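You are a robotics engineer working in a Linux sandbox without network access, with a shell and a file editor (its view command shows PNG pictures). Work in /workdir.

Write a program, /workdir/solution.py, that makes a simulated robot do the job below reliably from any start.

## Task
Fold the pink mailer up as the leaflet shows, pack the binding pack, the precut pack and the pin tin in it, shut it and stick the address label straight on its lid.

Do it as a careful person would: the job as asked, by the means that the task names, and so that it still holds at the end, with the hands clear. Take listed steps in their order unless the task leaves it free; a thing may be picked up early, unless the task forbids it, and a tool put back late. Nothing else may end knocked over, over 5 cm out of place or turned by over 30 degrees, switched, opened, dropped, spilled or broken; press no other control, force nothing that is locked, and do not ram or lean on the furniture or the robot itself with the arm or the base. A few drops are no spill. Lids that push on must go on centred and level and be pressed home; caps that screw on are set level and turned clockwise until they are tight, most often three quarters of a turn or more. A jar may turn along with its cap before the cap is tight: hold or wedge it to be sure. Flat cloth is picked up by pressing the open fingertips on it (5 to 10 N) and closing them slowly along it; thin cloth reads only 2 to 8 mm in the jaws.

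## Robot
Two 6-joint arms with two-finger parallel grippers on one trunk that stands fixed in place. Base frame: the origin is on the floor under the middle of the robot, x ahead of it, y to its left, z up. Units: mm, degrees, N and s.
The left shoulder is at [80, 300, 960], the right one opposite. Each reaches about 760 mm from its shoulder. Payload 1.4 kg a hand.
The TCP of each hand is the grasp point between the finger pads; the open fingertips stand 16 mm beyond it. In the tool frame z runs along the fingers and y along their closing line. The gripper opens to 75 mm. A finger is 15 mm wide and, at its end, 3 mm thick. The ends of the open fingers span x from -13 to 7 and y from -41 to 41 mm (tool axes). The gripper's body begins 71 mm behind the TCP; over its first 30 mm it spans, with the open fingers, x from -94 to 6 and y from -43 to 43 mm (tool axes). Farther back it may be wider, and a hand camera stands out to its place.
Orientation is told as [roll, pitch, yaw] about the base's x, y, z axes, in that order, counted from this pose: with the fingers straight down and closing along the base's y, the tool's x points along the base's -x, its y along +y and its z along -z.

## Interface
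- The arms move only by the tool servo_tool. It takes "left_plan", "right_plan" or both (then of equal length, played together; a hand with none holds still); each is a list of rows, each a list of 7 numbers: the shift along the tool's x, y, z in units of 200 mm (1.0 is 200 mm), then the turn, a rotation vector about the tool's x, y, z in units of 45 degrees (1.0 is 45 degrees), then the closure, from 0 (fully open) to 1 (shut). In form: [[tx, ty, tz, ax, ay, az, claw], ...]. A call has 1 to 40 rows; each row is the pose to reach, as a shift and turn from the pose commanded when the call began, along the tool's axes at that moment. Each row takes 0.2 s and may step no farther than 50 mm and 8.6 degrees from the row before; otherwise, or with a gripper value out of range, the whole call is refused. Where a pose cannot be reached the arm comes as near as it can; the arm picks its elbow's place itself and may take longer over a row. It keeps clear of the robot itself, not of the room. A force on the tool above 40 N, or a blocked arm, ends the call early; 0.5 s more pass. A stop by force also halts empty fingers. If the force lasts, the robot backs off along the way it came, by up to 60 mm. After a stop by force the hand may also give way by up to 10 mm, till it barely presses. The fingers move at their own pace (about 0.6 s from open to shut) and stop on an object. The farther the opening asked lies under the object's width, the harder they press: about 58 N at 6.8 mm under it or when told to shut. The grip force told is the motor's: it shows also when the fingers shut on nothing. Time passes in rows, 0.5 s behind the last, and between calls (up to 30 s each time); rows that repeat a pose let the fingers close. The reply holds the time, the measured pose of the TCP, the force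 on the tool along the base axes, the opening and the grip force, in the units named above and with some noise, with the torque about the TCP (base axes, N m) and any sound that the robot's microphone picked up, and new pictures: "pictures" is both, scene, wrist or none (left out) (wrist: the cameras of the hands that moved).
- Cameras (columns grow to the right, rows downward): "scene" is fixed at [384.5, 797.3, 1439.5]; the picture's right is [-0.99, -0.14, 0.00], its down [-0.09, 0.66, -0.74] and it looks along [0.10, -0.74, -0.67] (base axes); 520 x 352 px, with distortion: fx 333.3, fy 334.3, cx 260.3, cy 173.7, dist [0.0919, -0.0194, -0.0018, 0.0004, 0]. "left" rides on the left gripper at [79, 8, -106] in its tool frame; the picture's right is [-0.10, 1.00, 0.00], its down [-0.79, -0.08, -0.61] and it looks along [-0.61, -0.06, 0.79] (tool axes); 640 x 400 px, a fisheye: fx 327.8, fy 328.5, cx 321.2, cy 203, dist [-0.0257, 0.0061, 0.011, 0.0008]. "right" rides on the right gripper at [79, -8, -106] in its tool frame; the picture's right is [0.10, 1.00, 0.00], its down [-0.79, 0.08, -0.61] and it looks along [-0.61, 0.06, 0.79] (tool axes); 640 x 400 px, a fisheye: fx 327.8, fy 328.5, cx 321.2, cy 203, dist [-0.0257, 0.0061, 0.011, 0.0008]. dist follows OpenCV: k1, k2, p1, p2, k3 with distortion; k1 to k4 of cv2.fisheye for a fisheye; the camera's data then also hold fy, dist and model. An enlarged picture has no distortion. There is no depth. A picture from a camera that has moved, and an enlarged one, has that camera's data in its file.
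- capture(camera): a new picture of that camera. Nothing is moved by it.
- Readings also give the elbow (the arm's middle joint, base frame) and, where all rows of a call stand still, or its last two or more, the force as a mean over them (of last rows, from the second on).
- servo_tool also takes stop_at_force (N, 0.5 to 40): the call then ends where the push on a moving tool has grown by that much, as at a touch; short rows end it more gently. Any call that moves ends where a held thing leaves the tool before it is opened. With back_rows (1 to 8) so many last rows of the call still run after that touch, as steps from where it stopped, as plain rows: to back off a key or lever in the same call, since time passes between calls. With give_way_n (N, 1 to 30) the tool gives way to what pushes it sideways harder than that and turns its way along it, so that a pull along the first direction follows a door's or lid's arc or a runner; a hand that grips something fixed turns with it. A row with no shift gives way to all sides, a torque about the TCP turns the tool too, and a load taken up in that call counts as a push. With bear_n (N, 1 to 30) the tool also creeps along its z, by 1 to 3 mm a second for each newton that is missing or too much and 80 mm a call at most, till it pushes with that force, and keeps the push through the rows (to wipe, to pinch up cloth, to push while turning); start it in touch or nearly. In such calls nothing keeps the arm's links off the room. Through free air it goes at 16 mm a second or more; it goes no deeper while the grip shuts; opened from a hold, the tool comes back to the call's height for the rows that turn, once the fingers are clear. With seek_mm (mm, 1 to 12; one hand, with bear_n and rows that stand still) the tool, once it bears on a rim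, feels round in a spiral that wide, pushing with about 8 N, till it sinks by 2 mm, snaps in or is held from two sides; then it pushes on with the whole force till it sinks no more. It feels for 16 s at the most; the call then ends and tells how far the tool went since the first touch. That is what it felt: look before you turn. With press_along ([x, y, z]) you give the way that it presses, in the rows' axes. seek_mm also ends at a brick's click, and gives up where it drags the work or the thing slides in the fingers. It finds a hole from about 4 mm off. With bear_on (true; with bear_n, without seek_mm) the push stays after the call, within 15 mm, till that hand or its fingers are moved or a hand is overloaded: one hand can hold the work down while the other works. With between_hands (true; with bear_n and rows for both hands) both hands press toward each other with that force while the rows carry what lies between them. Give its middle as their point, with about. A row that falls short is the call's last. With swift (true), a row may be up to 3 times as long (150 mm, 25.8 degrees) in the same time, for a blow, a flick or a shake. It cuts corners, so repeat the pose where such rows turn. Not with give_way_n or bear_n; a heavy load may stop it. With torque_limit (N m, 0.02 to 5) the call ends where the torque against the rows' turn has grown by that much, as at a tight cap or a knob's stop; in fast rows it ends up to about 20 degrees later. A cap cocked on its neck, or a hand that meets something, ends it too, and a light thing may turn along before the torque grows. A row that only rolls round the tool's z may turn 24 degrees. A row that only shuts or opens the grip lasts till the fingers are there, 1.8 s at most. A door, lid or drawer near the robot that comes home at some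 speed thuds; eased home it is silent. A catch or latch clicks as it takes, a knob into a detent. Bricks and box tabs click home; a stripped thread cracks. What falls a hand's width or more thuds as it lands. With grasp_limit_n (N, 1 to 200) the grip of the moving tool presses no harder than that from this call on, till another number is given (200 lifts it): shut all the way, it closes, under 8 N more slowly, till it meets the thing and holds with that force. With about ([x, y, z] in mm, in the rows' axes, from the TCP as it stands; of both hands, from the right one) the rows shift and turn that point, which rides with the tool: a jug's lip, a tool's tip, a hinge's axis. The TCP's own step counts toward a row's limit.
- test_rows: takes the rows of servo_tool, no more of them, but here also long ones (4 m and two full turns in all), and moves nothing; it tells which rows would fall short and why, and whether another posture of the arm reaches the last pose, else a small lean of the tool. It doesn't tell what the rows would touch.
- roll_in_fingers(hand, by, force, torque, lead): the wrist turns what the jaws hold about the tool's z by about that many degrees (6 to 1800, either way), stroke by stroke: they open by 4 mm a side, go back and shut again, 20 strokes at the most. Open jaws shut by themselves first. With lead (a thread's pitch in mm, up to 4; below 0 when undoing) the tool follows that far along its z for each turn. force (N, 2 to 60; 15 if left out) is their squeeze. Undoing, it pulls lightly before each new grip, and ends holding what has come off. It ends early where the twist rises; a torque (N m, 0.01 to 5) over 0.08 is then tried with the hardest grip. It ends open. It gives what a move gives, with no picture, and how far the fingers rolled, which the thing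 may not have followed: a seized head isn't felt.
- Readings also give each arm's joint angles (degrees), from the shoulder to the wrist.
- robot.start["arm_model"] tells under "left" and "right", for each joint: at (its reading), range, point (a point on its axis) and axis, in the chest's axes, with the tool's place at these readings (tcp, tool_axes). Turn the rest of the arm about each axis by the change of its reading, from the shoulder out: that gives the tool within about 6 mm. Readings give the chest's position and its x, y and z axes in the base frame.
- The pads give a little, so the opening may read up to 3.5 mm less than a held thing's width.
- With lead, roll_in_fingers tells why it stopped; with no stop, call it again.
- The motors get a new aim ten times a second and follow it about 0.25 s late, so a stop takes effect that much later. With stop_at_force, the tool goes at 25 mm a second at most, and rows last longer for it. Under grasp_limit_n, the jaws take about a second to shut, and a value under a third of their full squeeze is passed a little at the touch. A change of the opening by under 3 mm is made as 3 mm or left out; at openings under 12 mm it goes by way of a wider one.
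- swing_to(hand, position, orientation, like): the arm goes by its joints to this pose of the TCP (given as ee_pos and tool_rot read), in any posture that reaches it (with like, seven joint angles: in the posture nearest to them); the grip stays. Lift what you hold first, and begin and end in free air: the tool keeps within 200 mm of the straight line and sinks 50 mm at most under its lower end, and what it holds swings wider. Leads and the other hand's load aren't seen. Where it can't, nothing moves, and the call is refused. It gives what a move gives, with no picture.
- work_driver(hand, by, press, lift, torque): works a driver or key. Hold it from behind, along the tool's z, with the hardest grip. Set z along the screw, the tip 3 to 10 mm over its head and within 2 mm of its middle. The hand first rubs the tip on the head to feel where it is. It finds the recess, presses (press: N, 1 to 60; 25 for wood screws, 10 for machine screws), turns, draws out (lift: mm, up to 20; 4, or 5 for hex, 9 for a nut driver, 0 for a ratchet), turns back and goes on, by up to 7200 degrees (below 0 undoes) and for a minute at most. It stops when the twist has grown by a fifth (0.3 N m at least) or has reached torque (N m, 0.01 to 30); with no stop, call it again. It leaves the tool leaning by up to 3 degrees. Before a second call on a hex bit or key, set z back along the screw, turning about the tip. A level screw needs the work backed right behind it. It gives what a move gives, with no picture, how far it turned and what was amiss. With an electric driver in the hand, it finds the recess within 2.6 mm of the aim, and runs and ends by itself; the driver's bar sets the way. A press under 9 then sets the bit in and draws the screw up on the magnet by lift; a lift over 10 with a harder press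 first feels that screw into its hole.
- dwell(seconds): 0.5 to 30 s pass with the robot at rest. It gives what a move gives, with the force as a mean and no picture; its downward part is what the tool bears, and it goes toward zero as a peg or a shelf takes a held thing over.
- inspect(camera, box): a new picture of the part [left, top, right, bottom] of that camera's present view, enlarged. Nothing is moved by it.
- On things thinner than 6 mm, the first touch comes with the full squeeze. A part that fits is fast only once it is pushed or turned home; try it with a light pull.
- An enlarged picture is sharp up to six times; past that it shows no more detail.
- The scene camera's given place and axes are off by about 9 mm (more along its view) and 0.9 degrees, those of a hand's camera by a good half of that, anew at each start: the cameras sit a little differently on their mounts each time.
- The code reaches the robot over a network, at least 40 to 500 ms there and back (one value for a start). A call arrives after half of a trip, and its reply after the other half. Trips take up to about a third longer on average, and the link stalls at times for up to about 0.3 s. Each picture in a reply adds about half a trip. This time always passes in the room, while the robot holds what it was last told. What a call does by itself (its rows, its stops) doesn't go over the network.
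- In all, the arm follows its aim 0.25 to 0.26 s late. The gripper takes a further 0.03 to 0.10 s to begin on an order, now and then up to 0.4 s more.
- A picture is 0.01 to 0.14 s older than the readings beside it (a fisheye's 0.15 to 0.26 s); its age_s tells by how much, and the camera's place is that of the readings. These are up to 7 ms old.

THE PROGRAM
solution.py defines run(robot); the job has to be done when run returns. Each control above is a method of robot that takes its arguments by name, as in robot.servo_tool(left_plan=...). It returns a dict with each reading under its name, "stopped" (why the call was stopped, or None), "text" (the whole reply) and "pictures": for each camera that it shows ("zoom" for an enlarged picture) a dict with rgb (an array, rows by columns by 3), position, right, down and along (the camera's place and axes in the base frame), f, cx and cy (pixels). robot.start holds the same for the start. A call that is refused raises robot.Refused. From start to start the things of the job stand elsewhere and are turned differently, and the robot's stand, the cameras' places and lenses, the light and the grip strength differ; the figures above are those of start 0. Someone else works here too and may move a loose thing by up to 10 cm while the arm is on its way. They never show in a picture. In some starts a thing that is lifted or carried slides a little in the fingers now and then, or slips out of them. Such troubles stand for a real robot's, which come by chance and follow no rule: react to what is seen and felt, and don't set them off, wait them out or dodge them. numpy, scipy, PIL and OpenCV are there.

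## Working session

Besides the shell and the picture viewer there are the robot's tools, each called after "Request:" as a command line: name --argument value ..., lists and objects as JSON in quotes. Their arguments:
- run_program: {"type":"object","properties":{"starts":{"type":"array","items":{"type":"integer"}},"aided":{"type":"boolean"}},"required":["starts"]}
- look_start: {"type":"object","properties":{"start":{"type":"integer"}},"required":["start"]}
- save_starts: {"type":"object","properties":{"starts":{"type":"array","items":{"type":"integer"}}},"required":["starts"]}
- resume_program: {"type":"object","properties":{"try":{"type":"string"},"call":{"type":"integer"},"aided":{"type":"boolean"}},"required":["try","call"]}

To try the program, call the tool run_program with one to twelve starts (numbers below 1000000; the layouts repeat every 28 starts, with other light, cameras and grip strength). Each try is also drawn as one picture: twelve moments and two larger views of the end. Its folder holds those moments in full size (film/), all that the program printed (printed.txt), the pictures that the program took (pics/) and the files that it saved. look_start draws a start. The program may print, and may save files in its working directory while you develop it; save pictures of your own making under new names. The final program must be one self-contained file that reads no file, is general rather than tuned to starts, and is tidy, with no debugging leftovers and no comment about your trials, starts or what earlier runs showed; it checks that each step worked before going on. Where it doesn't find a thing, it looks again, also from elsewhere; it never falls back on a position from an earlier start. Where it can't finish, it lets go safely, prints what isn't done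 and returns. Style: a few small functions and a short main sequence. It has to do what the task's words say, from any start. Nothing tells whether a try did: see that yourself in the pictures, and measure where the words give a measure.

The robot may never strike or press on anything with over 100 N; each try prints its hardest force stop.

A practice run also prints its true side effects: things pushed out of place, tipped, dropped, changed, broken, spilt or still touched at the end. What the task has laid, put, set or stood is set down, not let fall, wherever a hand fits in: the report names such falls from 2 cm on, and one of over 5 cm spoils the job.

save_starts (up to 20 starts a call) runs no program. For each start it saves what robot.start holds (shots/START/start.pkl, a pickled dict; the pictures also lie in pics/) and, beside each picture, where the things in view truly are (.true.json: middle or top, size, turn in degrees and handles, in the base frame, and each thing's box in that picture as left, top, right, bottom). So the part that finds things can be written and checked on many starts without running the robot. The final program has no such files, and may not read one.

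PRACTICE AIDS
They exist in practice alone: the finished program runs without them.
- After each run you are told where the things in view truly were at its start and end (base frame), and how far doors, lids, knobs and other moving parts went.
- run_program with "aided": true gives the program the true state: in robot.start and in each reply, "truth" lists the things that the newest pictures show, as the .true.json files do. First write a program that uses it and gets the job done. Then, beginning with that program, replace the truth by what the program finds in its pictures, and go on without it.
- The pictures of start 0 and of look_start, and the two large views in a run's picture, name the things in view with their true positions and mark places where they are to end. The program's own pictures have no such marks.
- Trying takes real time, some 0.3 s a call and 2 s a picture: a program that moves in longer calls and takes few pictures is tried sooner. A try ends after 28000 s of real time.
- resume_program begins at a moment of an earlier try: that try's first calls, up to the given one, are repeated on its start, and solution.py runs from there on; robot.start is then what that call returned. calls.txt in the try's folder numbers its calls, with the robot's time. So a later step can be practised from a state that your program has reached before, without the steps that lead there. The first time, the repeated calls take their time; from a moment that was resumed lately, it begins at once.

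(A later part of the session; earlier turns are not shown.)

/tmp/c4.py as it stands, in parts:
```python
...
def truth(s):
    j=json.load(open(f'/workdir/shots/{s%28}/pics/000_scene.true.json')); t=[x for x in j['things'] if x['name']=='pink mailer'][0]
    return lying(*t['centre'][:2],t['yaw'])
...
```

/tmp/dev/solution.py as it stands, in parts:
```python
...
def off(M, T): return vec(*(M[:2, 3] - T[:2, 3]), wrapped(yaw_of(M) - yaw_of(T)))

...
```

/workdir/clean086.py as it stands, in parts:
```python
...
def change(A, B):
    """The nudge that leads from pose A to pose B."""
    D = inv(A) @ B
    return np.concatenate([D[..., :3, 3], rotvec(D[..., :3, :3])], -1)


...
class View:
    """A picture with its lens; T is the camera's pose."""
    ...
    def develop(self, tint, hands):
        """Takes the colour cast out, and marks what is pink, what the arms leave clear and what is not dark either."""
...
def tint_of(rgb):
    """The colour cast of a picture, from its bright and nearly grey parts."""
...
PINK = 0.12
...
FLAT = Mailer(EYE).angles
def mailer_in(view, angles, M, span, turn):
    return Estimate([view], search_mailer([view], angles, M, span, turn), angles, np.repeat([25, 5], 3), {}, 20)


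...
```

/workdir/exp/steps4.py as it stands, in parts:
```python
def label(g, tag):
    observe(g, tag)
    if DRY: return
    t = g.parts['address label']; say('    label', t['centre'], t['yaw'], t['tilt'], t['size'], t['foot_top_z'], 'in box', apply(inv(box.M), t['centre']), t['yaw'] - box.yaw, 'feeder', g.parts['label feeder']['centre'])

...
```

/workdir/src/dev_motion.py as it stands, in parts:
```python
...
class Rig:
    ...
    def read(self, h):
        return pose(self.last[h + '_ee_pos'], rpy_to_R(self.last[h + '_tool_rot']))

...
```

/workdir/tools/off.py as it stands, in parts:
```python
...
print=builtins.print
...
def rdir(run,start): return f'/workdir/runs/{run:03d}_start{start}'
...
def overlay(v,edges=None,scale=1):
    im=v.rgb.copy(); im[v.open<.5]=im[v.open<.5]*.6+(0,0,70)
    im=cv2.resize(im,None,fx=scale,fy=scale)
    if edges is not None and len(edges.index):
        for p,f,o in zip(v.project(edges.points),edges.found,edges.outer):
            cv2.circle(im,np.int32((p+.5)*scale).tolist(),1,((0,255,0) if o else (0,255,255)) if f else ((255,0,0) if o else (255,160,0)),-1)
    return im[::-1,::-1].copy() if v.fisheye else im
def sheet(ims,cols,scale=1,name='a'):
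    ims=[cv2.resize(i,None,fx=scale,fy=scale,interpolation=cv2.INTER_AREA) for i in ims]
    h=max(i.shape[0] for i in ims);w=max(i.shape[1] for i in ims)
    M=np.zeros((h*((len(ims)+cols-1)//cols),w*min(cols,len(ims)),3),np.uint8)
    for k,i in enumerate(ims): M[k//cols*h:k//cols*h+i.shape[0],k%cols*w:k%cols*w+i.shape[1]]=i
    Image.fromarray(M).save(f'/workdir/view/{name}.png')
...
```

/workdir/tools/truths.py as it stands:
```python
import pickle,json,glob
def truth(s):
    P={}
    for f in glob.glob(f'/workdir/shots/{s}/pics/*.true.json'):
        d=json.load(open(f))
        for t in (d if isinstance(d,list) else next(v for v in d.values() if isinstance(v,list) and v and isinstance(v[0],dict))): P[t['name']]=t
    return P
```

View /workdir/view/a.png

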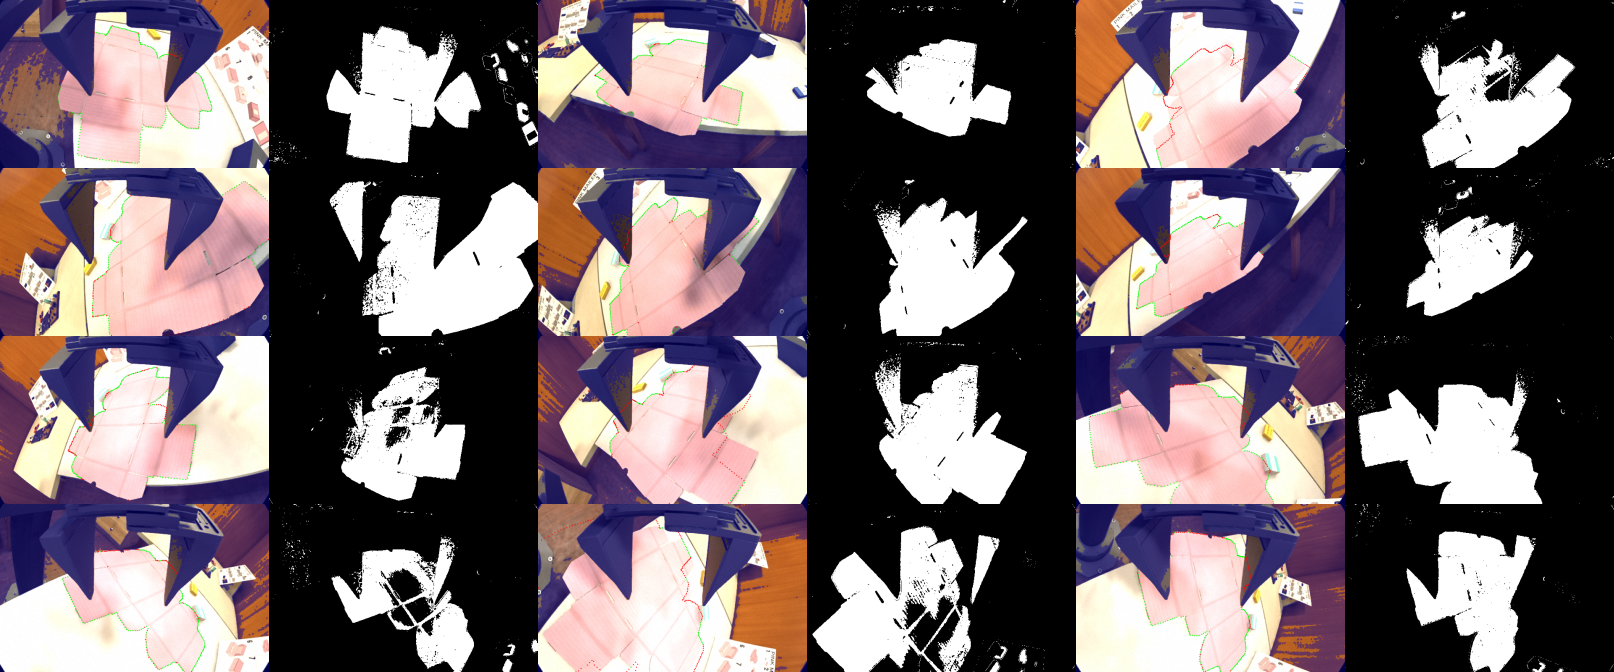

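```bash
cd /workdir && cat final/n_label.py; sed -n 1,260p final/h_bench.py
```

```text
# ---------------------------------------------------------------- the label

def label_pattern(height, band, front):
    """Points in a band about the label's outline, from a place near its front on: weighted up inside, down outside."""
    step = band / 3
    points = grid(np.arange(-54 + step / 2, 54, step), np.arange(69 - step / 2, front, -step), [height])
    outside = (abs(points[:, :2]) - (30, 45)).max(1)
    points, inside = points[abs(outside) < band], outside[abs(outside) < band] < 0
    return points, np.where(inside, 1 / inside.sum(), -1 / (~inside).sum())


def whiteness(view, height):
    """What sets the label off from the dark feeder, or from the pink lid."""
    return np.clip((view.light / view.bright - 0.5) / 0.3 if height == FEEDER else 1 - view.pink / (2 * PINK), 0, 1)


def fit_label(view, L, height):
    """The pose near L of the label at this height, and how well its edges stand out there."""
    image, front = whiteness(view, height), -15 if height == FEEDER else -69
    for band, span in ((18, 24), (9, 8), (4.5, 3), (4.5, 1)):
        L, score = search_near([view], [image], *label_pattern(height, band, front), L, span, 0.6 * span)
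    return L, score


def label_roll(hand, L):
    """The roll of the hand with which the label is best taken."""
    return max((90, -90), key=lambda roll: min(hand.solve(lifted(L, FEEDER) @ label_grasp(roll))[1], 12))


def search_label(view, places, yaws):
    return search([view], [whiteness(view, FEEDER)], *label_pattern(FEEDER, 24, -15), places, yaws)[0]


def find_label(rig):
    """Looks for the label on its feeder, and makes sure of it from near by."""
    right = rig.right
    for view in overviews(rig):
        L = search_label(view, grid(range(380, 800, 12), range(-560, 100, 12)), range(-150, -29, 10))
        for _ in range(3):
            T = backed(lifted(L, FEEDER) @ at(0 * UP, lean(90, 42, label_roll(right, L))), 115)
            if right.solve(T)[1] < 0:
                break
            right.travel(T, 75)
            near, guess = hand_view(right), L
            L = search_label(near, L[:2, 3] + grid(*[range(-110, 111, 10)] * 2), yaw_of(L) + np.arange(-30, 31, 10))
            L, score = fit_label(near, L, FEEDER)
            note_label(rig, L, score)
            if score > 0.65 and norm(change(guess, L)) < 30:
                return L
    raise Failed('the label was not found')


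def take_label(rig):
    """Peels the label off by its free end; returns the roll that the hand holds it with."""
    right, L = rig.right, find_label(rig)
    roll = label_roll(right, L)

    def beside(back, height=0):
        return L @ pose((0, -back, FEEDER + height)) @ label_grasp(roll)

    right.travel(beside(35, 45), 75)
    seen, score = fit_label(hand_view(right), L, FEEDER)
    note_label(rig, seen, score)
    if score < 0.45 or norm(change(L, seen)) > 14:
        raise Failed('the label has been moved')
    right.move((beside(35), 26), step=15)
    right.reach(beside(35))
    right.reach(beside(0))
    if right.pinch(25) < 0.2:
        raise Failed('the label is not between the fingers')
    right.load = functools.partial(lay_label, right, lifted(L, FEEDER), roll)
    right.move(beside(4, 10), beside(10, 25), beside(20, 60), step=6, careful=True)
    return roll


def lay_label(hand, place, roll):
    """Lays the held label down, its far end first."""
    hand.travel(place @ label_stop(roll, 70), load=70)
    hand.load = None
    for height in (55, 42, 35, 27, 20, 13):
        hand.reach(place @ label_stop(roll, height))
        note_label(hand.rig)


def press_label(hand, u, v):
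    T = hand.rig.box.M @ label_press(u, v)
    hand.move(lifted(T, 20), T, hand.loaded(T, -6 * UP), step=10, hold=2)
    return [T, lifted(T, 20)]


def label_on_lid(rig):
    """The label's pose on the lid, seen from above; None if it is not there."""
    approach(rig.left, OVER_LID, 75)
    L, score = fit_label(hand_view(rig.left), rig.box.M, LID)
    note_label(rig, L, score)
    rig.left.rest()
    return L if score > 0.4 else None


def label_lead(rig, roll):
    """How far beyond its place the held label hangs, seen from the side just before its far end meets the lid."""
    rig.right.reach(lifted(rig.box.M, LID) @ label_stop(roll, 55))
    view, L, hung = hand_view(rig.left), rig.box.M, pose((0, 4.5, LID + 38), rot(X, -37))
    for band, span in ((9, 15), (4.5, 4), (4.5, 1)):
        points, weights = label_pattern(0, band, 15)
        L, score = search_near([view], [whiteness(view, LID)], apply(hung, points), weights, L, span, 0)
    note_label(rig, L, score)
    return change(rig.box.M, L)[1] if score > 0.4 else 0


def stick_label(rig):
    """Lays the label on the lid, where the left hand holds it down while the right one lets go."""
    left, right, box = rig.left, rig.right, rig.box
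    rig.rest()
    if label_on_lid(rig) is not None:
        return
    roll = take_label(rig)
    approach(right, lifted(label_stop(roll, 85), LID), 0, 70)
    approach(left, OVER_LID, 75)
    if right.opening() < 0.2:
        raise Failed('the label has slipped out')
    lay_label(right, box.M @ pose((0, -label_lead(rig, roll), LID)), roll)
    left.travel(lifted(box.M @ label_press(0, 25), 40), 0)
    off = press_label(left, 0, 25)
    T = right.target()
    right.set_gap(6, hold=3)
    right.move(*[pose(box.M[:3, :3] @ way) @ T for way in ((0, -22, 0), (30, -28, 10), (80, -28, 27))], step=6)
    right.rest()
    left.move(*off, step=10)


def smooth_label(rig):
    approach(rig.left, lifted(label_press(18, 32), 50), 0)
    for u, v in ((18, 32), (-18, 32), (-18, 0), (0, 0), (18, 0), (18, -32), (-18, -32), (0, -35)):
        rig.left.move(*press_label(rig.left, u, v), step=10)


def check_label(rig):
    if has_sprung_up(rig):
        shut(rig)
    L = label_on_lid(rig)
    if L is None:
        raise Failed('the label is not seen on the lid')
    u, v, *_, turn = change(rig.box.M, L)
    if abs(turn) > 5 or abs(u) > 20 or abs(v) > 12:
        raise Failed(f'the label sits {np.hypot(u, v):.0f} mm off the middle and {abs(turn):.0f} degrees askew')


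# ---------------------------------------------------------------- seeing the table and the packs

CELL = 4
WORKPLACE = (490, 60), (290, 570)  # its centre, and its span to either side


def level(xs, ys, z=TABLE):
    """A grid of points at one height, with a row for each x."""
    return grid(xs, ys, [z]).reshape(len(xs), len(ys), 3)


def front_edge(views, xs, ys, slopes):
    """The line x = a + b y along which the light table gives way to the dark floor."""
    drop, points = 0, level(xs, ys)
    for view in views:
        on, off = (view.plan(view.light, points + d * X) for d in (1.5, -1.5))
        bare = view.plan(view.open * (view.pink < PINK), points + 6 * X) * (view.plan(view.open, points - 6 * X) < 0.1)
        drop = drop + bare * (off > 0) * np.maximum(on - off, 0) / view.bright
    rows = np.clip(np.arange(len(xs))[:, None] + np.rint(slopes[:, None, None] * ys).astype(int), 0, len(xs) - 1)
    scores = cv2.GaussianBlur(drop[rows, np.arange(len(ys))].sum(2), (5, 1), 1)
    slope, x = np.unravel_index(scores.argmax(), scores.shape)
    return vec(xs[x], slopes[slope])


def plain(view, points):
    """Whether the view shows bare table or flat card at the points."""
    colour = cv2.blur(view.plan(view.colour, points), (2, 2))
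    contrast = cv2.morphologyEx(colour, cv2.MORPH_GRADIENT, np.ones((3, 3))).max(2) / (colour.mean(2) + 20)
    good = (contrast < 0.09) & (view.plan(view.open, points) > 0.9) & (view.plan(view.blue, points) > -0.45)
    return cv2.erode(np.uint8(good), np.ones((3, 3))) > 0


class Bench:
    """The table: its front edge, its left end and the outline of what stands on it."""

    def __init__(self, views, loose):
        self.edge = front_edge(views, np.arange(150, 420), np.arange(-400, 400, 5), np.linspace(-0.05, 0.05, 21))
        self.frame = lying(self.edge[0], 0, -np.degrees(self.edge[1]))
        self.end = self.find_end(views)
        cells = apply(self.frame, level(np.arange(50, 560, CELL), np.arange(-600, 680, CELL), 0))
        taken = ~np.any([plain(view, cells) for view in views], 0) & (abs(self.inside(cells)[1]) > 24)
        taken &= cKDTree(loose[:, :2]).query(cells[..., :2])[0] > 22
        self.feet = cells[cv2.erode(np.uint8(taken), np.ones((3, 3))) > 0]
        self.tree = cKDTree(self.feet[:, :2])

    def find_end(self, views):
        """The dark seam between the table and the bench beside it."""
        ys = np.arange(180, 620, 2)
        points, seam = apply(self.frame, level(np.arange(20, 380, 10), ys, 0)), 0
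        for view in views:
            light = [view.plan(view.light, points + d * Y) for d in (0, 12, -12)]
            seam = seam + np.clip((np.minimum(*light[1:]) - light[0]) / view.bright, 0, 0.4).sum(0)
        return ys[seam.argmax()]

    def add_feeder(self, L):
        """Puts the feeder's own outline, with the label's free end, in the place of its rough one."""
        parts = (range(-60, 61, CELL), range(-21, 100, CELL)), (range(-30, 31, CELL), range(-45, -21, CELL))
        feeder = apply(L, np.vstack([grid(*part, [0]) for part in parts]))
        self.feet = np.vstack([self.feet[cKDTree(feeder).query(self.feet)[0] > 30], feeder])
        self.tree = cKDTree(self.feet[:, :2])

    def inside(self, points):
        """How far the points lie from the table's front edge and from its left end."""
        local = apply(inv(self.frame), points)
        return local[..., 0], self.end - local[..., 1]

    def room(self, points):
        return np.minimum(self.tree.query(points[..., :2], distance_upper_bound=100)[0], 100)

    def points(self):
        return np.vstack([self.feet[k::7] + height * UP for k, height in enumerate((15, 35, 55, 75))])


class Pack:
    """One of the things to pack: its size, a test for its hue and, once seen, its pose."""

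    def __init__(self, name, size, hue, coloured_sides, side, slot, across, rake):
        self.name, self.size, self.hue = name, vec(*size), hue
        self.T = self.last_place = None
        self.side, self.slot, self.across, self.rake = side, slot, across, rake
        self.corners = grid((-0.47, 0.47), (-0.46, 0.46), (0.9, 0.3) if coloured_sides else (1,)) * size

    def shows(self, view):
        return np.float32(self.hue(view)) * view.clear

    def points(self):
        return apply(self.T, grid(*[np.linspace(-0.5, 0.5, 5)] * 2, (0.8,)) * self.size)

    def width(self, grasp):
        return abs(grasp[..., :2, 1]) @ self.size[:2]

    def gap(self, grasp):
        return min(self.width(grasp) + 20, 75)

    def spot(self, views, centre, span):
        """Where the views show most of the pack's colour, within a span of the centre; None if they show none."""
        points = level(*(np.arange(c - s, c + s, CELL) for c, s in zip(centre, span)), TABLE + 14)
        shown = sum(view.plan(self.shows(view), points) for view in views)
        share = cv2.blur(shown, (17, 17), borderType=cv2.BORDER_CONSTANT)
        if share.max() > 0.04:
            return np.average(points, (0, 1), shown * (norm(points - points.reshape(-1, 3)[share.argmax()]) < 110))

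    def find(self, views, *region, screened=False):
        """Fits the pack's outline to that of its colour; returns whether it fits. screened: its near side may be hidden."""
        ways, spot = rot(UP, np.arange(0, 360, 15))[:, 0], self.spot(views, *region)
        if spot is None:
            return False
        points = level(*(np.arange(c - 85, c + 85) for c in spot[:2]), TABLE + self.size[2])
        eyes, extents = [], []
        for view in views:
            mask = cv2.morphologyEx(view.plan(self.shows(view), points), cv2.MORPH_OPEN, np.ones((3, 3))) > 0.5
            if mask.sum() > 300:
                eyes.append(view.T[:3, 3])
                extents.append((points[mask] @ ways.T).max(0) - 2 * screened)
        if not eyes:
            return False
        eyes = np.array(eyes)[:, None]
        shown = unit((spot - eyes)[:, 0] * (1, 1, 0)) @ ways.T > (-0.3 if screened else -2)

        def misfit(x):
            corners = apply(lying(*x), self.corners)
            seen = eyes + (corners - eyes) * (points[0, 0, 2] - eyes[..., 2:]) / (corners - eyes)[..., 2:]
            return (shown * ((seen @ ways.T).max(1) - extents)).ravel()

        fit = min((least_squares(misfit, (*spot[:2], yaw), loss='soft_l1', f_scale=1.5) for yaw in range(0, 180, 30)),
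                  key=lambda result: result.cost)
        miss = np.percentile(abs(fit.fun).reshape(len(eyes), -1), 80, 1).min()
        if miss < 7:
            before = 0 if self.T is None else yaw_of(self.T)
            self.T = lying(*fit.x[:2], before + wrapped(fit.x[2] - before, 90 if self.size[0] == self.size[1] else 180))
            self.last_place = self.T[:3, 3]
        return miss < 7


def is_blue(view):
    return (view.blue > 0.2) & (view.red < 0.03)


def is_yellow(view):
    return (view.blue < -0.45) & (view.red > 0.05) & (view.red < -view.blue)


def is_teal(view):
    return (view.red < -0.17) & (view.blue < 0.12)


def new_packs():
    """The packs, each with its hand, its slot (u, v, the hand's heading), the headings to take it at and the rake."""
    return [Pack('binding pack', (80, 40, 16), is_blue, True, -1, (8, 4, 90), (0, 180), 20),
            Pack('precut pack', (52, 52, 17), is_teal, False, 1, (-46.5, 2, 0), (0, 90, 180, 270), 10),
            Pack('pin tin', (60, 36, 16), is_yellow, True, 1, (52.5, 2, 0), (90, 270), 26)]


def close_view(rig, spot):
    """A view of a spot of the table from whichever hand gets over it best."""
    poses, things = backed(at(spot, lean(*grid(range(0, 360, 30), (0, 15, 30)).T)), 140), rig.things()
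    scores = np.array([ease(hand, poses, 75, things) for hand in rig.hands])
    hand = rig.hands[scores.max(1).argmax()]
    hand.other.rest()
    hand.travel(poses[scores.max(0).argmax()], 75)
    return hand_view(hand)


def find_pack(rig, pack):
    """Looks for a pack about where it was last seen and all over the table, and from near by where its colour shows."""
    views, regions = overviews(rig), [WORKPLACE]
    if pack.last_place is not None:
        views = itertools.chain([close_view(rig, pack.last_place)], views)
        regions.insert(0, (pack.last_place, (160, 160)))
    for view in views:
        for region in regions:
            spot = pack.spot([view], *region)
            if spot is not None and (pack.find([view], *region) or pack.find([close_view(rig, spot)], spot, (130, 130))):
                return
    raise Failed(f'the {pack.name} was not found')


def survey(rig):
    views = list(overviews(rig))
    for pack in rig.packs:
        if not pack.find(views, *WORKPLACE):
            find_pack(rig, pack)
    rig.bench = Bench(views, np.vstack([thing.points() for thing in (rig.box, *rig.packs)]))
    rig.bench.add_feeder(find_label(rig))
    rig.rest()
```

```bash
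cd /workdir && cat final/k_packs.py; sed -n 120,200p final/dev.py
```

```text
# ---------------------------------------------------------------- moving the packs

def grasps(headings, rakes):
    """Tool poses in a pack's frame."""
    return at(4 * UP, lean(*grid(headings, rakes).T))


def grasp_ease(hand, pack, T, grasp):
    things = hand.rig.things(pack)
    return np.min([ease(hand, backed(T @ grasp, way), pack.gap(grasp), things) for way in (0, 90)], 0)


def packing_ease(rig, pack, T):
    """How well the pack can be taken from these poses in the way it goes into the box."""
    return np.max([grasp_ease(rig.hand(pack.side), pack, T, G) for G in grasps(pack.across, [pack.rake])], 0)


def take_up(hand, pack, grasp, off):
    """Takes the pack up; off gives the poses on the way there and back."""
    width, T = pack.width(grasp), pack.T @ grasp
    hand.reach(off(T, 70), 3)
    hand.reach(off(T, 25), 3)
    hand.reach(T)
    put_back, pack.T = functools.partial(put_down, hand, pack, grasp, pack.T, off), None
    if not width - 6 < hand.pinch(15) < width + 3:
        raise Failed(f'the {pack.name} is not between the fingers')
    hand.load = put_back
    hand.move(off(T, 25), off(T, 80), step=20, careful=True)


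def pick(hand, pack, grasp):
    """Takes the pack up from the table, after a last look at it."""
    expected = pack.T
    above = backed(expected @ grasp, 90), pack.gap(grasp)
    hand.travel(*above)
    if not pack.find([hand_view(hand)], expected[:2, 3], (150, 150)):
        find_pack(hand.rig, pack)
        hand.travel(*above)
    if norm(change(expected, pack.T)) > 25:
        raise Failed(f'the {pack.name} has been moved')
    take_up(hand, pack, grasp, backed)


def put(hand, pack, grasp, T, off):
    """Sets the pack down at T; off gives the poses on the way there and back."""
    width = pack.width(grasp)
    hand.reach(off(T @ grasp, 25), 3, careful=True)
    if hand.opening() < width - 6:
        raise Failed(f'the {pack.name} has slipped out')
    hand.reach(lifted(T @ grasp, 1))
    hand.set_gap(width + 6)
    hand.load = None
    hand.move(off(T @ grasp, 100), step=20)


def put_down(hand, pack, grasp, T, off=backed):
    """Carries the pack to T, sets it down and sees how it lies."""
    hand.travel(off(T @ grasp, 80), load=45)
    put(hand, pack, grasp, T, off)
    pack.T = T
    if not pack.find([hand_view(hand)], T[:2, 3], (80, 80)):
        find_pack(hand.rig, pack)


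def free_room(rig, pack, places, busy):
    """How far a pack at these places stays from the busy points, other things and the table's edges."""
    front, left = rig.bench.inside(places)
    others = [other.points() for other in rig.loose_packs() if other is not pack]
    away = cKDTree(np.vstack([busy, *others])[:, :2]).query(places[..., :2])[0]
    return np.min([away, rig.bench.room(places), front + 15, abs(left) + 20], 0) - norm(pack.size[:2]) / 2


def park(rig, pack, busy):
    """Moves a pack to where it is out of the way and easy to take."""
    if pack.T is None:
        find_pack(rig, pack)
    if min(free_room(rig, pack, pack.T[:3, 3], busy) / 25, packing_ease(rig, pack, pack.T)) > 0.6:
        return
    places = grid(range(220, 720, 20), range(-560, 640, 20), [TABLE])
    room = np.minimum(free_room(rig, pack, places, busy) / 25, 1.5)
    roomy = room >= min(1, np.sort(room)[-60])
    T = lying(*places[roomy, :2].T[..., None], np.arange(0, 360, 30))
    worth = np.minimum(room[roomy, None], packing_ease(rig, pack, T))
    worth = np.minimum(worth, 1.5) - norm(T[..., :3, 3] - pack.T[:3, 3]) / 1000
    order = np.argsort(-worth, None)[:300]
    T, worth, options = T.reshape(-1, 4, 4)[order], worth.ravel()[order], []
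    for hand, grasp in itertools.product(rig.hands, grasps(range(0, 360, 90), (0, 15, 30, 45))):
        if pack.width(grasp) < 62:
            scores = np.minimum(grasp_ease(hand, pack, T, grasp), min(grasp_ease(hand, pack, pack.T, grasp), 1.5))
            scores = np.minimum(scores, worth) + 0.1 * (scores + worth) - pack.width(grasp) / 500
            options.append((scores.max(), hand, grasp, T[scores.argmax()]))
    _, hand, grasp, goal = max(options, key=lambda option: option[0])
    hand.other.rest()
    pick(hand, pack, grasp)
    put_down(hand, pack, grasp, goal)


def move_aside(rig, pack):
    """Moves a pack out of the way of the blank and the hands."""
    spaces = [STAGES[name].space(rig, M) for name, M in rig.places.items()]
    swept = apply(drag_path(rig, rig.places['front'], ()), SURFACE[::3]).reshape(-1, 3)
    park(rig, pack, np.vstack([*spaces, swept]))


# ---------------------------------------------------------------- dragging the flat blank

DRAG_SPOTS = np.array([(s * u, v, 0) for s in (1, -1) for u, v in (
    (190, 0), (124, 30), (124, -30), (115, 86), (115, -86), (110, 185), (50, -90), (50, 205), (50, 150), (50, 90),
    (50, 262), (60, 30), (60, -30), (15, 0))])


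def drag_path(rig, goal, packs):
    """Poses that lead the mailer to the goal, in a bow round whatever stands on the table."""
    tree = cKDTree(np.vstack([rig.bench.feet] + [pack.points() for pack in packs])[:, :2])
    outline = placed(folded(rig.box.angles), RIM_PANEL[::5], RIM[::5])
    first, last, t = rig.box.M @ pose(HEART), goal @ pose(HEART), np.linspace(0, 1, 25)[:, None]
    turn, best = wrapped(yaw_of(last) - yaw_of(first)), (np.inf, None)
    for *bow, turn in grid(*[range(-120, 121, 40)] * 2, (turn, turn - 360 * np.sign(turn))):
        hearts = first[:3, 3] * (1 - t) + last[:3, 3] * t + vec(*bow, 0) * np.minimum(1.5 * sin(180 * t), 1)
        path = lying(*hearts[:, :2].T, yaw_of(first) + turn * t[:, 0]) @ pose(-HEART)
        rim = apply(path, outline)
        room = tree.query(rim[..., :2], distance_upper_bound=25)[0].min(1)
        room = np.min([room, rig.bench.inside(hearts)[0] - 70, 590 - hearts[:, 0]], 0)
        way = np.r_[0, norm(np.diff(rim, axis=0)).max(1).cumsum()]
        wanted = np.minimum(np.minimum(room[0] + 0.15 * way, room[-1] + 0.15 * (way[-1] - way)), 25)
        best = min(best, (way[-1] + 40 * np.maximum(wanted - room, 0).mean(), path), key=lambda tried: tried[0])
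    return best[1]


def drag_tracks(rig, path):
    """How well the hands can follow two spots of the blank along a path, their common tilt, and the spots' tracks."""
    tracks, things, options = np.swapaxes(apply(path, DRAG_SPOTS), 0, 1), rig.things(rig.box), []
    apart, span = (tracks[:, None, :, 1] - tracks[:, :, 1]).min(2), norm(DRAG_SPOTS[:, None] - DRAG_SPOTS)
    for tilt in (-3, 10, 22):
        poses = [at(tracks, lean(-25 * hand.side, tilt)) for hand in rig.hands]
        scores = [np.minimum(ease(hand, T, 0, things) - 0.3, (rig.bench.inside(tracks)[0] - 15) / 20).min(1)
                  for hand, T in zip(rig.hands, poses)]
        worth = np.minimum(np.minimum(np.minimum.outer(*scores), (apart - 110) / 30), 1)
        pairs = np.unravel_index(np.argsort(-worth - span / 500, None)[:60], worth.shape)
        gaps = arm_gap(*(hand.shapes(hand.solve(T[k])[0]) for hand, T, k in zip(rig.hands, poses, pairs))).min(1)
        worth = np.minimum(worth[pairs], gaps / 25)
        best = (worth + span[pairs] / 500).argmax()
        options.append((worth[best] - tilt / 60, tilt, {hand: tracks[k[best]] for hand, k in zip(rig.hands, pairs)}))
    return max(options, key=lambda option: option[0])


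def drag(rig, tilt, tracks):
    """Drags the blank with the shut fingers of both hands, pressed on it, along their tracks."""
    aims, count = {hand: track[0] for hand, track in tracks.items()}, len(tracks[rig.left])
    bear = {'bear_n': 1.5, 'press_along': (lean(0, tilt).T @ -UP).tolist()}

    def above(hand, height):
        return at(aims[hand] + height * UP, lean(-25 * hand.side, tilt))

    def go(heights, **options):
        rig.move({hand: [above(hand, height) for height in heights] for hand in rig.hands}, **options)

    def tip(hand):
        return apply(hand.pose(), TIP) * (1, 1, 0) + TABLE * UP

    for hand in sorted(rig.hands, key=lambda hand: hand.side * (tip(hand) - aims[hand])[1]):
        hand.travel(above(hand, 50), 0)
    go((15, 0), step=15)
    go((0,), hold=5, **bear)
    tracks = {hand: track + tip(hand) - track[0] for hand, track in tracks.items()}
    for k in range(1, count + 7):
        lags = {hand: track[min(k, count - 1)] - tip(hand) for hand, track in tracks.items()}
        if k >= count and max(map(norm, lags.values())) < 4:
            break
        aims = {hand: aims[hand] + lag * min(0.8, 35 / (norm(lag) + 1e-9)) for hand, lag in lags.items()}
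        go((0,), step=4, hold=1, **bear)
    aims = {hand: tip(hand) for hand in rig.hands}
    go((5, 60), step=15)
    for hand in rig.hands:
        hand.settle()


def drag_to_edge(rig):
    """Drags the blank, stroke by stroke, to where its front wall can be raised."""
    stage, goal = STAGES['front'], rig.places['front']
    enough = min(stage.ease(rig, goal), 1) - 0.6
    for count in range(10):
        look(rig)
        if stage.ease(rig, rig.box.M) > enough - count / 30 and overhanging(rig.bench, rig.box.M) > 0.1:
            return
        path = drag_path(rig, goal, rig.loose_packs())
        way = np.r_[0, norm(np.diff(apply(path, DRAG_SPOTS[[1, 16]]), axis=0)).max(1).cumsum()]
        strokes = []
        for length in np.minimum(way[-1], (200, 130, 70)):
            part = path[abs(way - np.linspace(0, length, int(length / 30) + 2)[:, None]).argmin(1)]
            worth, *stroke = drag_tracks(rig, np.array([*part[:-1], between(part[0], part[-1], 1.1, HEART)]))
            strokes.append((worth + length / 300, stroke, part[-1]))
        _, stroke, end = max(strokes, key=lambda option: option[0])
        drag(rig, *stroke)
        rig.box.M = end
    raise Failed('the blank could not be dragged to the edge of the table')
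    except Exception as e:
        say(f'== FAILED in {name} at call {Dev.n}:', repr(e), [f'{f.name}:{f.lineno}' for f in traceback.extract_tb(e.__traceback__)][1:])
    finally:
        pickle.dump((Dev.log, Dev.looks), open('log.pkl', 'wb'))

RESUME = UNTIL = None
def patch(rig): pass
def upgrade(rig):
    for p in rig.packs:
        if not hasattr(p, 'last_place'): p.last_place = None if p.T is None else p.T[:3, 3]
    if rig.box and not hasattr(rig.box, 'free'):
        rig.box.free = NAMES[1:]
        for side in ('left ', 'right '):
            if rig.box.angles[side + 'inner'] > 75: rig.box.lock([side + p for p in ('outer', 'top', 'inner', 'front ear', 'back ear')] + ['front', 'back'] * (side == 'right '))
    if 'lid' in rig.places: rig.places['packing'] = rig.places['shutting'] = rig.places.pop('lid')
    if rig.places and 'regrip' not in rig.places: rig.places['regrip'] = STAGES['regrip'].place(rig)
    for h in rig.hands: h.home = at((70, 540 * h.side, 955), lean(88 * h.side, 0))
_put = put
def put(hand, pack, grasp, T, height):
    _put(hand, pack, grasp, T, height)
    hand_view(hand); t = Dev.truth[pack.name]
    say(f'[{Dev.n}] put', pack.name, hand.name, np.int32([*T[:2, 3], yaw_of(T)]), 'true', t['centre'], t['tilt'], 'in box', apply(inv(true_box()[0]), t['centre']))
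_plan = plan
def plan(rig):
    _plan(rig); say(rig.bench.edge, rig.bench.end, [(k, np.int32([*M[:2,3],yaw_of(M)]).tolist(), round(float(STAGES[k].ease(rig,M)),1)) for k,M in rig.places.items()])
TRIES = 3
def print(*a):
    e = sys.exc_info()[1]
    say(f'   [{Dev.n}] !!!', *a, [f'{f.name}:{f.lineno}' for f in traceback.extract_tb(e.__traceback__)][1:] if e else '')
_drag_to_edge = drag_to_edge
```

```bash
cd /workdir && cat > /tmp/c5.py <<'E'
import sys,glob,os,json
sys.path.insert(0,'/tmp/dev'); import solution
exec(open('/workdir/tools/off.py').read())
from scipy import ndimage as ni
def load(f):
    p=json.load(open(f[:-4]+'.json')); p['rgb']=np.array(Image.open(f).convert('RGB')); return p
def glare(v,tint):
    r,g,b=np.moveaxis(v.colour*tint,2,0)
    burnt=(r>251)&(g<249); sure=burnt&(v.pink>PINK)
    if sure.sum()>500:
        m=burnt&(b-g>np.percentile((b-g)[sure],30)-8)
        return np.where(m,np.maximum(v.pink,2*PINK),v.pink)
    return v.pink
for d in sorted(glob.glob('/workdir/runs/08[567]_*')):
    if d[-12:] in('085_start134','087_start157'): continue
    fs=sorted(glob.glob(d+'/pics/*left.png'),key=lambda f:int(os.path.basename(f).split('_')[0]))
    first=load(fs[1])['rgb']; p=load(fs[-1]); v=View(p).develop(tint_of(first),[])
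    m=v.pink>PINK; holes=ni.binary_fill_holes(m)&~m&(v.light>0.5*v.bright); lab,n=ni.label(holes); sizes=ni.sum(holes,lab,range(1,n+1))
    L=ni.binary_fill_holes(lab==sizes.argmax()+1); ring=ni.binary_dilation(L,iterations=7)&~ni.binary_dilation(L,iterations=1); L=L&~ni.binary_erosion(L,iterations=6)
    out=[]
    for gain in (1,1.2,1.4,1.6,1.8):
        G=lambda a:np.uint8(np.clip(a*float(gain),0,255)); t=tint_of(G(first)); w=View(p|{'rgb':G(p['rgb'])}).develop(t,[])
        sc=[]
        for pk in (w.pink,glare(w,t)):
            wh=np.clip(1-pk/(2*PINK),0,1); sc.append(wh[L].mean()-wh[ring].mean())
        out.append(f'G{np.median(w.rgb[ring][:,1]):.0f} {sc[0]:.2f}>{sc[1]:.2f}')
    print(d[-3:],' | '.join(out))
E
cd /tmp; time python3 /tmp/c5.py
```

```text
124 G159 0.98>0.98 | G190 0.90>0.86 | G222 0.33>0.94 | G254 0.01>0.27 | G255 0.00>0.01
125 G142 0.95>0.95 | G170 0.99>0.93 | G198 0.91>0.98 | G227 0.50>0.86 | G255 0.04>0.32
126 G142 0.94>0.94 | G170 0.98>0.81 | G198 0.74>0.89 | G227 0.19>0.97 | G255 0.00>0.41
127 G184 0.97>0.81 | G220 0.64>0.99 | G255 0.00>0.28 | G255 0.00>0.00 | G255 0.00>0.00
128 G160 0.95>0.95 | G192 0.95>0.98 | G224 0.53>0.99 | G255 0.08>0.37 | G255 0.00>0.00
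129 G138 0.97>0.97 | G165 0.99>0.85 | G193 0.78>0.89 | G220 0.15>0.98 | G248 0.00>0.53
130 G127 0.94>0.94 | G152 0.99>0.90 | G177 0.97>0.88 | G203 0.66>0.94 | G228 0.20>0.94
131 G184 0.97>0.82 | G220 0.50>0.91 | G255 0.01>0.18 | G255 0.00>0.01 | G255 0.00>0.01
132 G164 0.97>0.54 | G196 0.66>0.86 | G229 0.01>0.99 | G255 0.00>0.18 | G255 0.00>0.00
133 G191 0.78>0.69 | G229 0.07>0.82 | G255 0.01>0.01 | G255 0.00>0.02 | G255 0.00>0.02
135 G130 0.94>0.94 | G156 0.98>0.98 | G182 0.98>0.91 | G208 0.77>0.94 | G234 0.35>0.96
134 G154 0.96>0.96 | G184 0.98>0.84 | G215 0.51>0.96 | G246 0.04>0.57 | G255 0.00>-0.00
136 G190 0.97>0.73 | G228 0.29>0.95 | G255 0.02>0.26 | G255 0.01>0.01 | G255 0.00>0.00
137 G134 0.96>0.96 | G160 0.99>0.88 | G187 0.98>0.90 | G214 0.61>0.96 | G241 0.06>0.83
138 G128 0.95>0.95 | G153 0.98>0.98 | G179 0.94>0.93 | G204 0.33>0.95 | G230 0.10>0.83
139 G164 0.94>0.94 | G196 0.78>0.91 | G229 0.16>0.94 | G255 0.00>0.10 | G255 0.00>0.01
140 G167 0.96>0.96 | G200 0.75>0.91 | G233 0.11>0.84 | G255 0.01>0.03 | G255 0.00>0.01
141 G143 0.96>0.96 | G171 0.99>0.90 | G200 0.94>0.97 | G228 0.35>0.98 | G255 0.01>0.28
142 G154 0.96>0.96 | G184 0.56>0.56 | G215 0.59>0.60 | G246 0.27>0.63 | G255 0.00>0.00
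143 G126 0.96>0.96 | G151 0.99>0.93 | G176 0.83>0.82 | G201 0.37>0.90 | G226 0.03>0.92
144 G152 0.96>0.96 | G182 0.97>0.89 | G212 0.73>0.92 | G243 0.21>0.65 | G255 0.00>0.23
145 G167 0.98>0.84 | G200 0.94>0.92 | G233 0.42>0.96 | G255 0.11>0.35 | G255 0.00>-0.00
146 G131 0.97>0.97 | G157 0.98>0.98 | G183 0.98>0.91 | G209 0.77>0.96 | G235 0.33>0.66
147 G146 0.95>0.95 | G175 0.99>0.86 | G204 0.87>0.94 | G233 0.22>0.96 | G255 0.00>0.32
148 G136 0.97>0.97 | G163 0.99>0.81 | G190 0.88>0.88 | G217 0.31>0.98 | G244 0.00>0.66
149 G135 0.97>0.97 | G162 1.00>0.88 | G189 0.93>0.91 | G216 0.50>0.98 | G243 0.12>0.68
150 G163 0.98>0.81 | G195 0.81>0.87 | G228 0.19>0.98 | G255 0.00>0.37 | G255 0.00>0.00
151 G151 0.97>0.97 | G181 0.98>0.88 | G211 0.68>0.94 | G241 0.07>0.75 | G255 0.00>0.01
152 G128 0.95>0.95 | G153 0.98>0.98 | G179 0.97>0.86 | G204 0.66>0.92 | G230 0.13>0.91
153 G184 0.97>0.74 | G220 0.48>0.98 | G255 0.00>0.09 | G255 0.00>0.00 | G255 0.00>0.00
154 G155 0.95>0.95 | G186 0.98>0.89 | G217 0.64>0.93 | G248 0.09>0.50 | G255 0.00>0.00
155 G167 0.96>0.39 | G200 0.75>0.94 | G233 0.11>0.80 | G255 0.00>0.10 | G255 0.00>0.00
156 G190 0.97>0.74 | G228 0.41>0.98 | G255 0.01>0.27 | G255 0.00>0.01 | G255 0.00>0.00
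158 G176 0.95>0.95 | G211 0.49>0.88 | G246 0.02>0.54 | G255 0.00>0.00 | G255 0.00>-0.00
real	0m5.155s
user	0m4.819s
sys	0m0.462s
```

```bash
cd /tmp && sed -i 's/m=burnt&(b-g>np.percentile((b-g)\[sure\],30)-8)/m=burnt\&(b-g>np.percentile((b-g)[sure],30)-8)\&(g<np.percentile(g[sure],90)+32)/' c4.py c5.py && python3 c5.py && python3 c4.py
```

```text
124 G159 0.98>0.98 | G190 0.90>0.99 | G222 0.33>0.96 | G254 0.01>0.11 | G255 0.00>0.00
125 G142 0.95>0.95 | G170 0.99>0.99 | G198 0.91>0.98 | G227 0.50>0.86 | G255 0.04>0.32
126 G142 0.94>0.94 | G170 0.98>0.99 | G198 0.74>0.98 | G227 0.19>0.96 | G255 0.00>0.14
127 G184 0.97>0.94 | G220 0.64>0.99 | G255 0.00>0.28 | G255 0.00>0.00 | G255 0.00>0.00
128 G160 0.95>0.95 | G192 0.95>0.99 | G224 0.53>0.99 | G255 0.08>0.37 | G255 0.00>0.00
129 G138 0.97>0.97 | G165 0.99>1.00 | G193 0.78>0.99 | G220 0.15>0.96 | G248 0.00>0.22
130 G127 0.94>0.94 | G152 0.99>0.99 | G177 0.97>1.00 | G203 0.66>0.99 | G228 0.20>0.90
131 G184 0.97>0.97 | G220 0.50>0.91 | G255 0.01>0.18 | G255 0.00>0.00 | G255 0.00>0.00
132 G164 0.97>0.97 | G196 0.66>1.00 | G229 0.01>0.42 | G255 0.00>0.00 | G255 0.00>0.00
133 G191 0.78>0.87 | G229 0.07>0.71 | G255 0.01>0.01 | G255 0.00>0.00 | G255 0.00>0.00
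135 G130 0.94>0.94 | G156 0.98>0.98 | G182 0.98>0.99 | G208 0.77>0.94 | G234 0.35>0.96
134 G154 0.96>0.96 | G184 0.98>0.98 | G215 0.51>0.98 | G246 0.04>0.57 | G255 0.00>0.00
136 G190 0.97>0.93 | G228 0.29>0.98 | G255 0.02>0.19 | G255 0.01>0.01 | G255 0.00>0.00
137 G134 0.96>0.96 | G160 0.99>0.99 | G187 0.98>0.99 | G214 0.61>0.96 | G241 0.06>0.83
138 G128 0.95>0.95 | G153 0.98>0.98 | G179 0.94>0.98 | G204 0.33>0.93 | G230 0.10>0.56
139 G164 0.94>0.94 | G196 0.78>0.99 | G229 0.16>0.76 | G255 0.00>0.00 | G255 0.00>0.00
140 G167 0.96>0.96 | G200 0.75>0.98 | G233 0.11>0.76 | G255 0.01>0.02 | G255 0.00>0.00
141 G143 0.96>0.96 | G171 0.99>0.99 | G200 0.94>1.00 | G228 0.35>0.98 | G255 0.01>0.19
142 G154 0.96>0.96 | G184 0.56>0.56 | G215 0.59>0.60 | G246 0.27>0.63 | G255 0.00>0.00
143 G126 0.96>0.96 | G151 0.99>0.99 | G176 0.83>0.99 | G201 0.37>0.98 | G226 0.03>0.47
144 G152 0.96>0.96 | G182 0.97>0.99 | G212 0.73>0.92 | G243 0.21>0.65 | G255 0.00>0.23
145 G167 0.98>0.98 | G200 0.94>0.99 | G233 0.42>0.96 | G255 0.11>0.35 | G255 0.00>-0.00
146 G131 0.97>0.97 | G157 0.98>0.98 | G183 0.98>0.99 | G209 0.77>0.96 | G235 0.33>0.66
147 G146 0.95>0.95 | G175 0.99>0.99 | G204 0.87>0.98 | G233 0.22>0.96 | G255 0.00>0.31
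148 G136 0.97>0.97 | G163 0.99>0.99 | G190 0.88>1.00 | G217 0.31>0.99 | G244 0.00>0.34
149 G135 0.97>0.97 | G162 1.00>1.00 | G189 0.93>1.00 | G216 0.50>0.99 | G243 0.12>0.65
150 G163 0.98>0.98 | G195 0.81>0.98 | G228 0.19>0.95 | G255 0.00>0.03 | G255 0.00>0.00
151 G151 0.97>0.97 | G181 0.98>0.99 | G211 0.68>0.94 | G241 0.07>0.75 | G255 0.00>0.00
152 G128 0.95>0.95 | G153 0.98>0.98 | G179 0.97>0.99 | G204 0.66>0.98 | G230 0.13>0.85
153 G184 0.97>0.94 | G220 0.48>0.98 | G255 0.00>0.09 | G255 0.00>0.00 | G255 0.00>0.00
154 G155 0.95>0.95 | G186 0.98>0.98 | G217 0.64>0.93 | G248 0.09>0.50 | G255 0.00>0.00
155 G167 0.96>0.96 | G200 0.75>1.00 | G233 0.11>0.77 | G255 0.00>0.00 | G255 0.00>0.00
156 G190 0.97>0.93 | G228 0.41>0.99 | G255 0.01>0.23 | G255 0.00>0.00 | G255 0.00>0.00
158 G176 0.95>0.95 | G211 0.49>0.99 | G246 0.02>0.40 | G255 0.00>0.00 | G255 0.00>0.00
157 right 0 [0.1  0.33 0.01 0.14 0.11 0.08 0.11 0.44 0.59 0.06 0.04 0.15]
157 right 1 [0.92 0.89 0.26 0.72 0.84 0.52 0.52 0.17 0.77 0.66 0.45 0.69]
157 right 2 [0.92 0.9  0.22 0.68 0.82 0.7  0.67 0.17 0.78 0.73 0.72 0.7 ]
157 left 0 [0.88 0.68 0.89 0.68 0.91 0.87 0.83 0.82 0.8  0.64 0.79 0.8 ]
157 left 1 [0.88 0.72 0.89 0.84 0.91 0.87 0.83 0.82 0.8  0.8  0.79 0.8 ]
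157 left 2 [0.88 0.72 0.89 0.84 0.91 0.87 0.82 0.82 0.81 0.86 0.79 0.8 ]
154 right 0 [0.99 0.92 0.91 0.93 0.92 0.94 0.91 0.77 0.82 0.89 0.33 0.83]
154 right 1 [0.98 0.92 0.91 0.93 0.28 0.94 0.97 0.86 0.93 0.88 0.93 0.83]
154 right 2 [0.98 0.92 0.91 0.93 0.27 0.94 0.97 0.86 0.93 0.89 0.95 0.84]
148 right 0 [0.85 0.87 0.62 0.81 0.19 0.73 0.45 0.79 0.88 0.77 0.88 0.57]
148 right 1 [0.85 0.71 0.73 0.81 0.81 0.83 0.82 0.79 0.89 0.88 0.89 0.86]
148 right 2 [0.85 0.71 0.73 0.81 0.79 0.83 0.82 0.79 0.89 0.88 0.89 0.86]
139 right 0 [0.9  0.86 0.76 0.89 0.9  0.83 0.91 0.77 0.93 0.87 0.8  0.88]
139 right 1 [0.9  0.86 0.76 0.91 0.9  0.83 0.91 0.77 0.93 0.87 0.8  0.88]
139 right 2 [0.9  0.86 0.76 0.91 0.91 0.83 0.91 0.77 0.93 0.87 0.8  0.88]
127 left 0 [0.74 0.88 0.92 0.88 0.87 0.82 0.94 0.79 0.94 0.93 0.74 0.81]
127 left 1 [0.74 0.88 0.92 0.88 0.87 0.81 0.93 0.79 0.94 0.92 0.73 0.81]
127 left 2 [0.78 0.9  0.93 0.88 0.86 0.82 0.96 0.8  0.94 0.94 0.75 0.83]
132 left 0 [0.98 0.82 0.95 0.87 0.91 0.88 0.9  0.3  0.95 0.54 0.97 0.92]
132 left 1 [0.98 0.82 0.95 0.87 0.95 0.88 0.91 0.9  0.95 0.85 0.97 0.92]
132 left 2 [0.98 0.82 0.95 0.87 0.95 0.88 0.91 0.89 0.95 0.85 0.97 0.92]
```

```bash
cd /tmp && sed -n '1,/^    return v/p' c4.py > c6.py && cat >> c6.py <<'E'
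ims=[]
for r,s,c,k in ((87,157,'right',7),(87,154,'right',4),(87,148,'right',1)):
    fs=sorted(glob.glob(rdir(r,s)+'/pics/*.png'),key=lambda f:int(os.path.basename(f).split('_')[0]))
    fs=[f for f in fs[3:30] if f.split('_')[-1][:-4].replace('zoom','scene')==c]
    tint=tint_of(load(fs[0])['rgb'])
    for mode in (0,1):
        v=glare(View(load(fs[k])).develop(tint,[]),mode,tint); e=mailer_in(v,FLAT,truth(s),45,8)
        print(s,mode,e.agreement,change(truth(s),e.guess[0]),change(truth(s),e.M))
        ims+=[overlay(v,e.edges[0]),np.uint8(np.dstack([v.pink>PINK]*3)*255)[::-1,::-1].copy()]
sheet(ims,4,.6)
E
python3 c6.py
```

```text
157 0 0.43684210526085876 [ -6.66 -16.75   0.     0.     0.    -8.  ] [ 5.89 -8.12  9.23 -5.58 -1.01 -3.28]
157 1 0.16568047337180072 [  3.43 -40.17   0.     0.     0.     2.  ] [  3.51 -53.84  -0.01   0.62   2.58   0.93]
154 0 0.9198312236248108 [ 15.24   9.64   0.     0.     0.   -10.  ] [  8.53  -2.76 -10.18  -0.93  -3.4    1.93]
154 1 0.27999999999860004 [ 21.34  23.34   0.     0.     0.   -16.  ] [ 23.34  35.77  14.37  -5.13  -2.49 -13.75]
148 0 0.87081339712502 [-23.4   41.26   0.     0.     0.    -8.  ] [-5.79  1.89 -2.82  2.92  0.7  -0.9 ]
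148 1 0.7095238095204309 [-23.4   41.26   0.     0.     0.    -8.  ] [-5.66  3.45 -3.75  2.8   0.46 -1.46]
```

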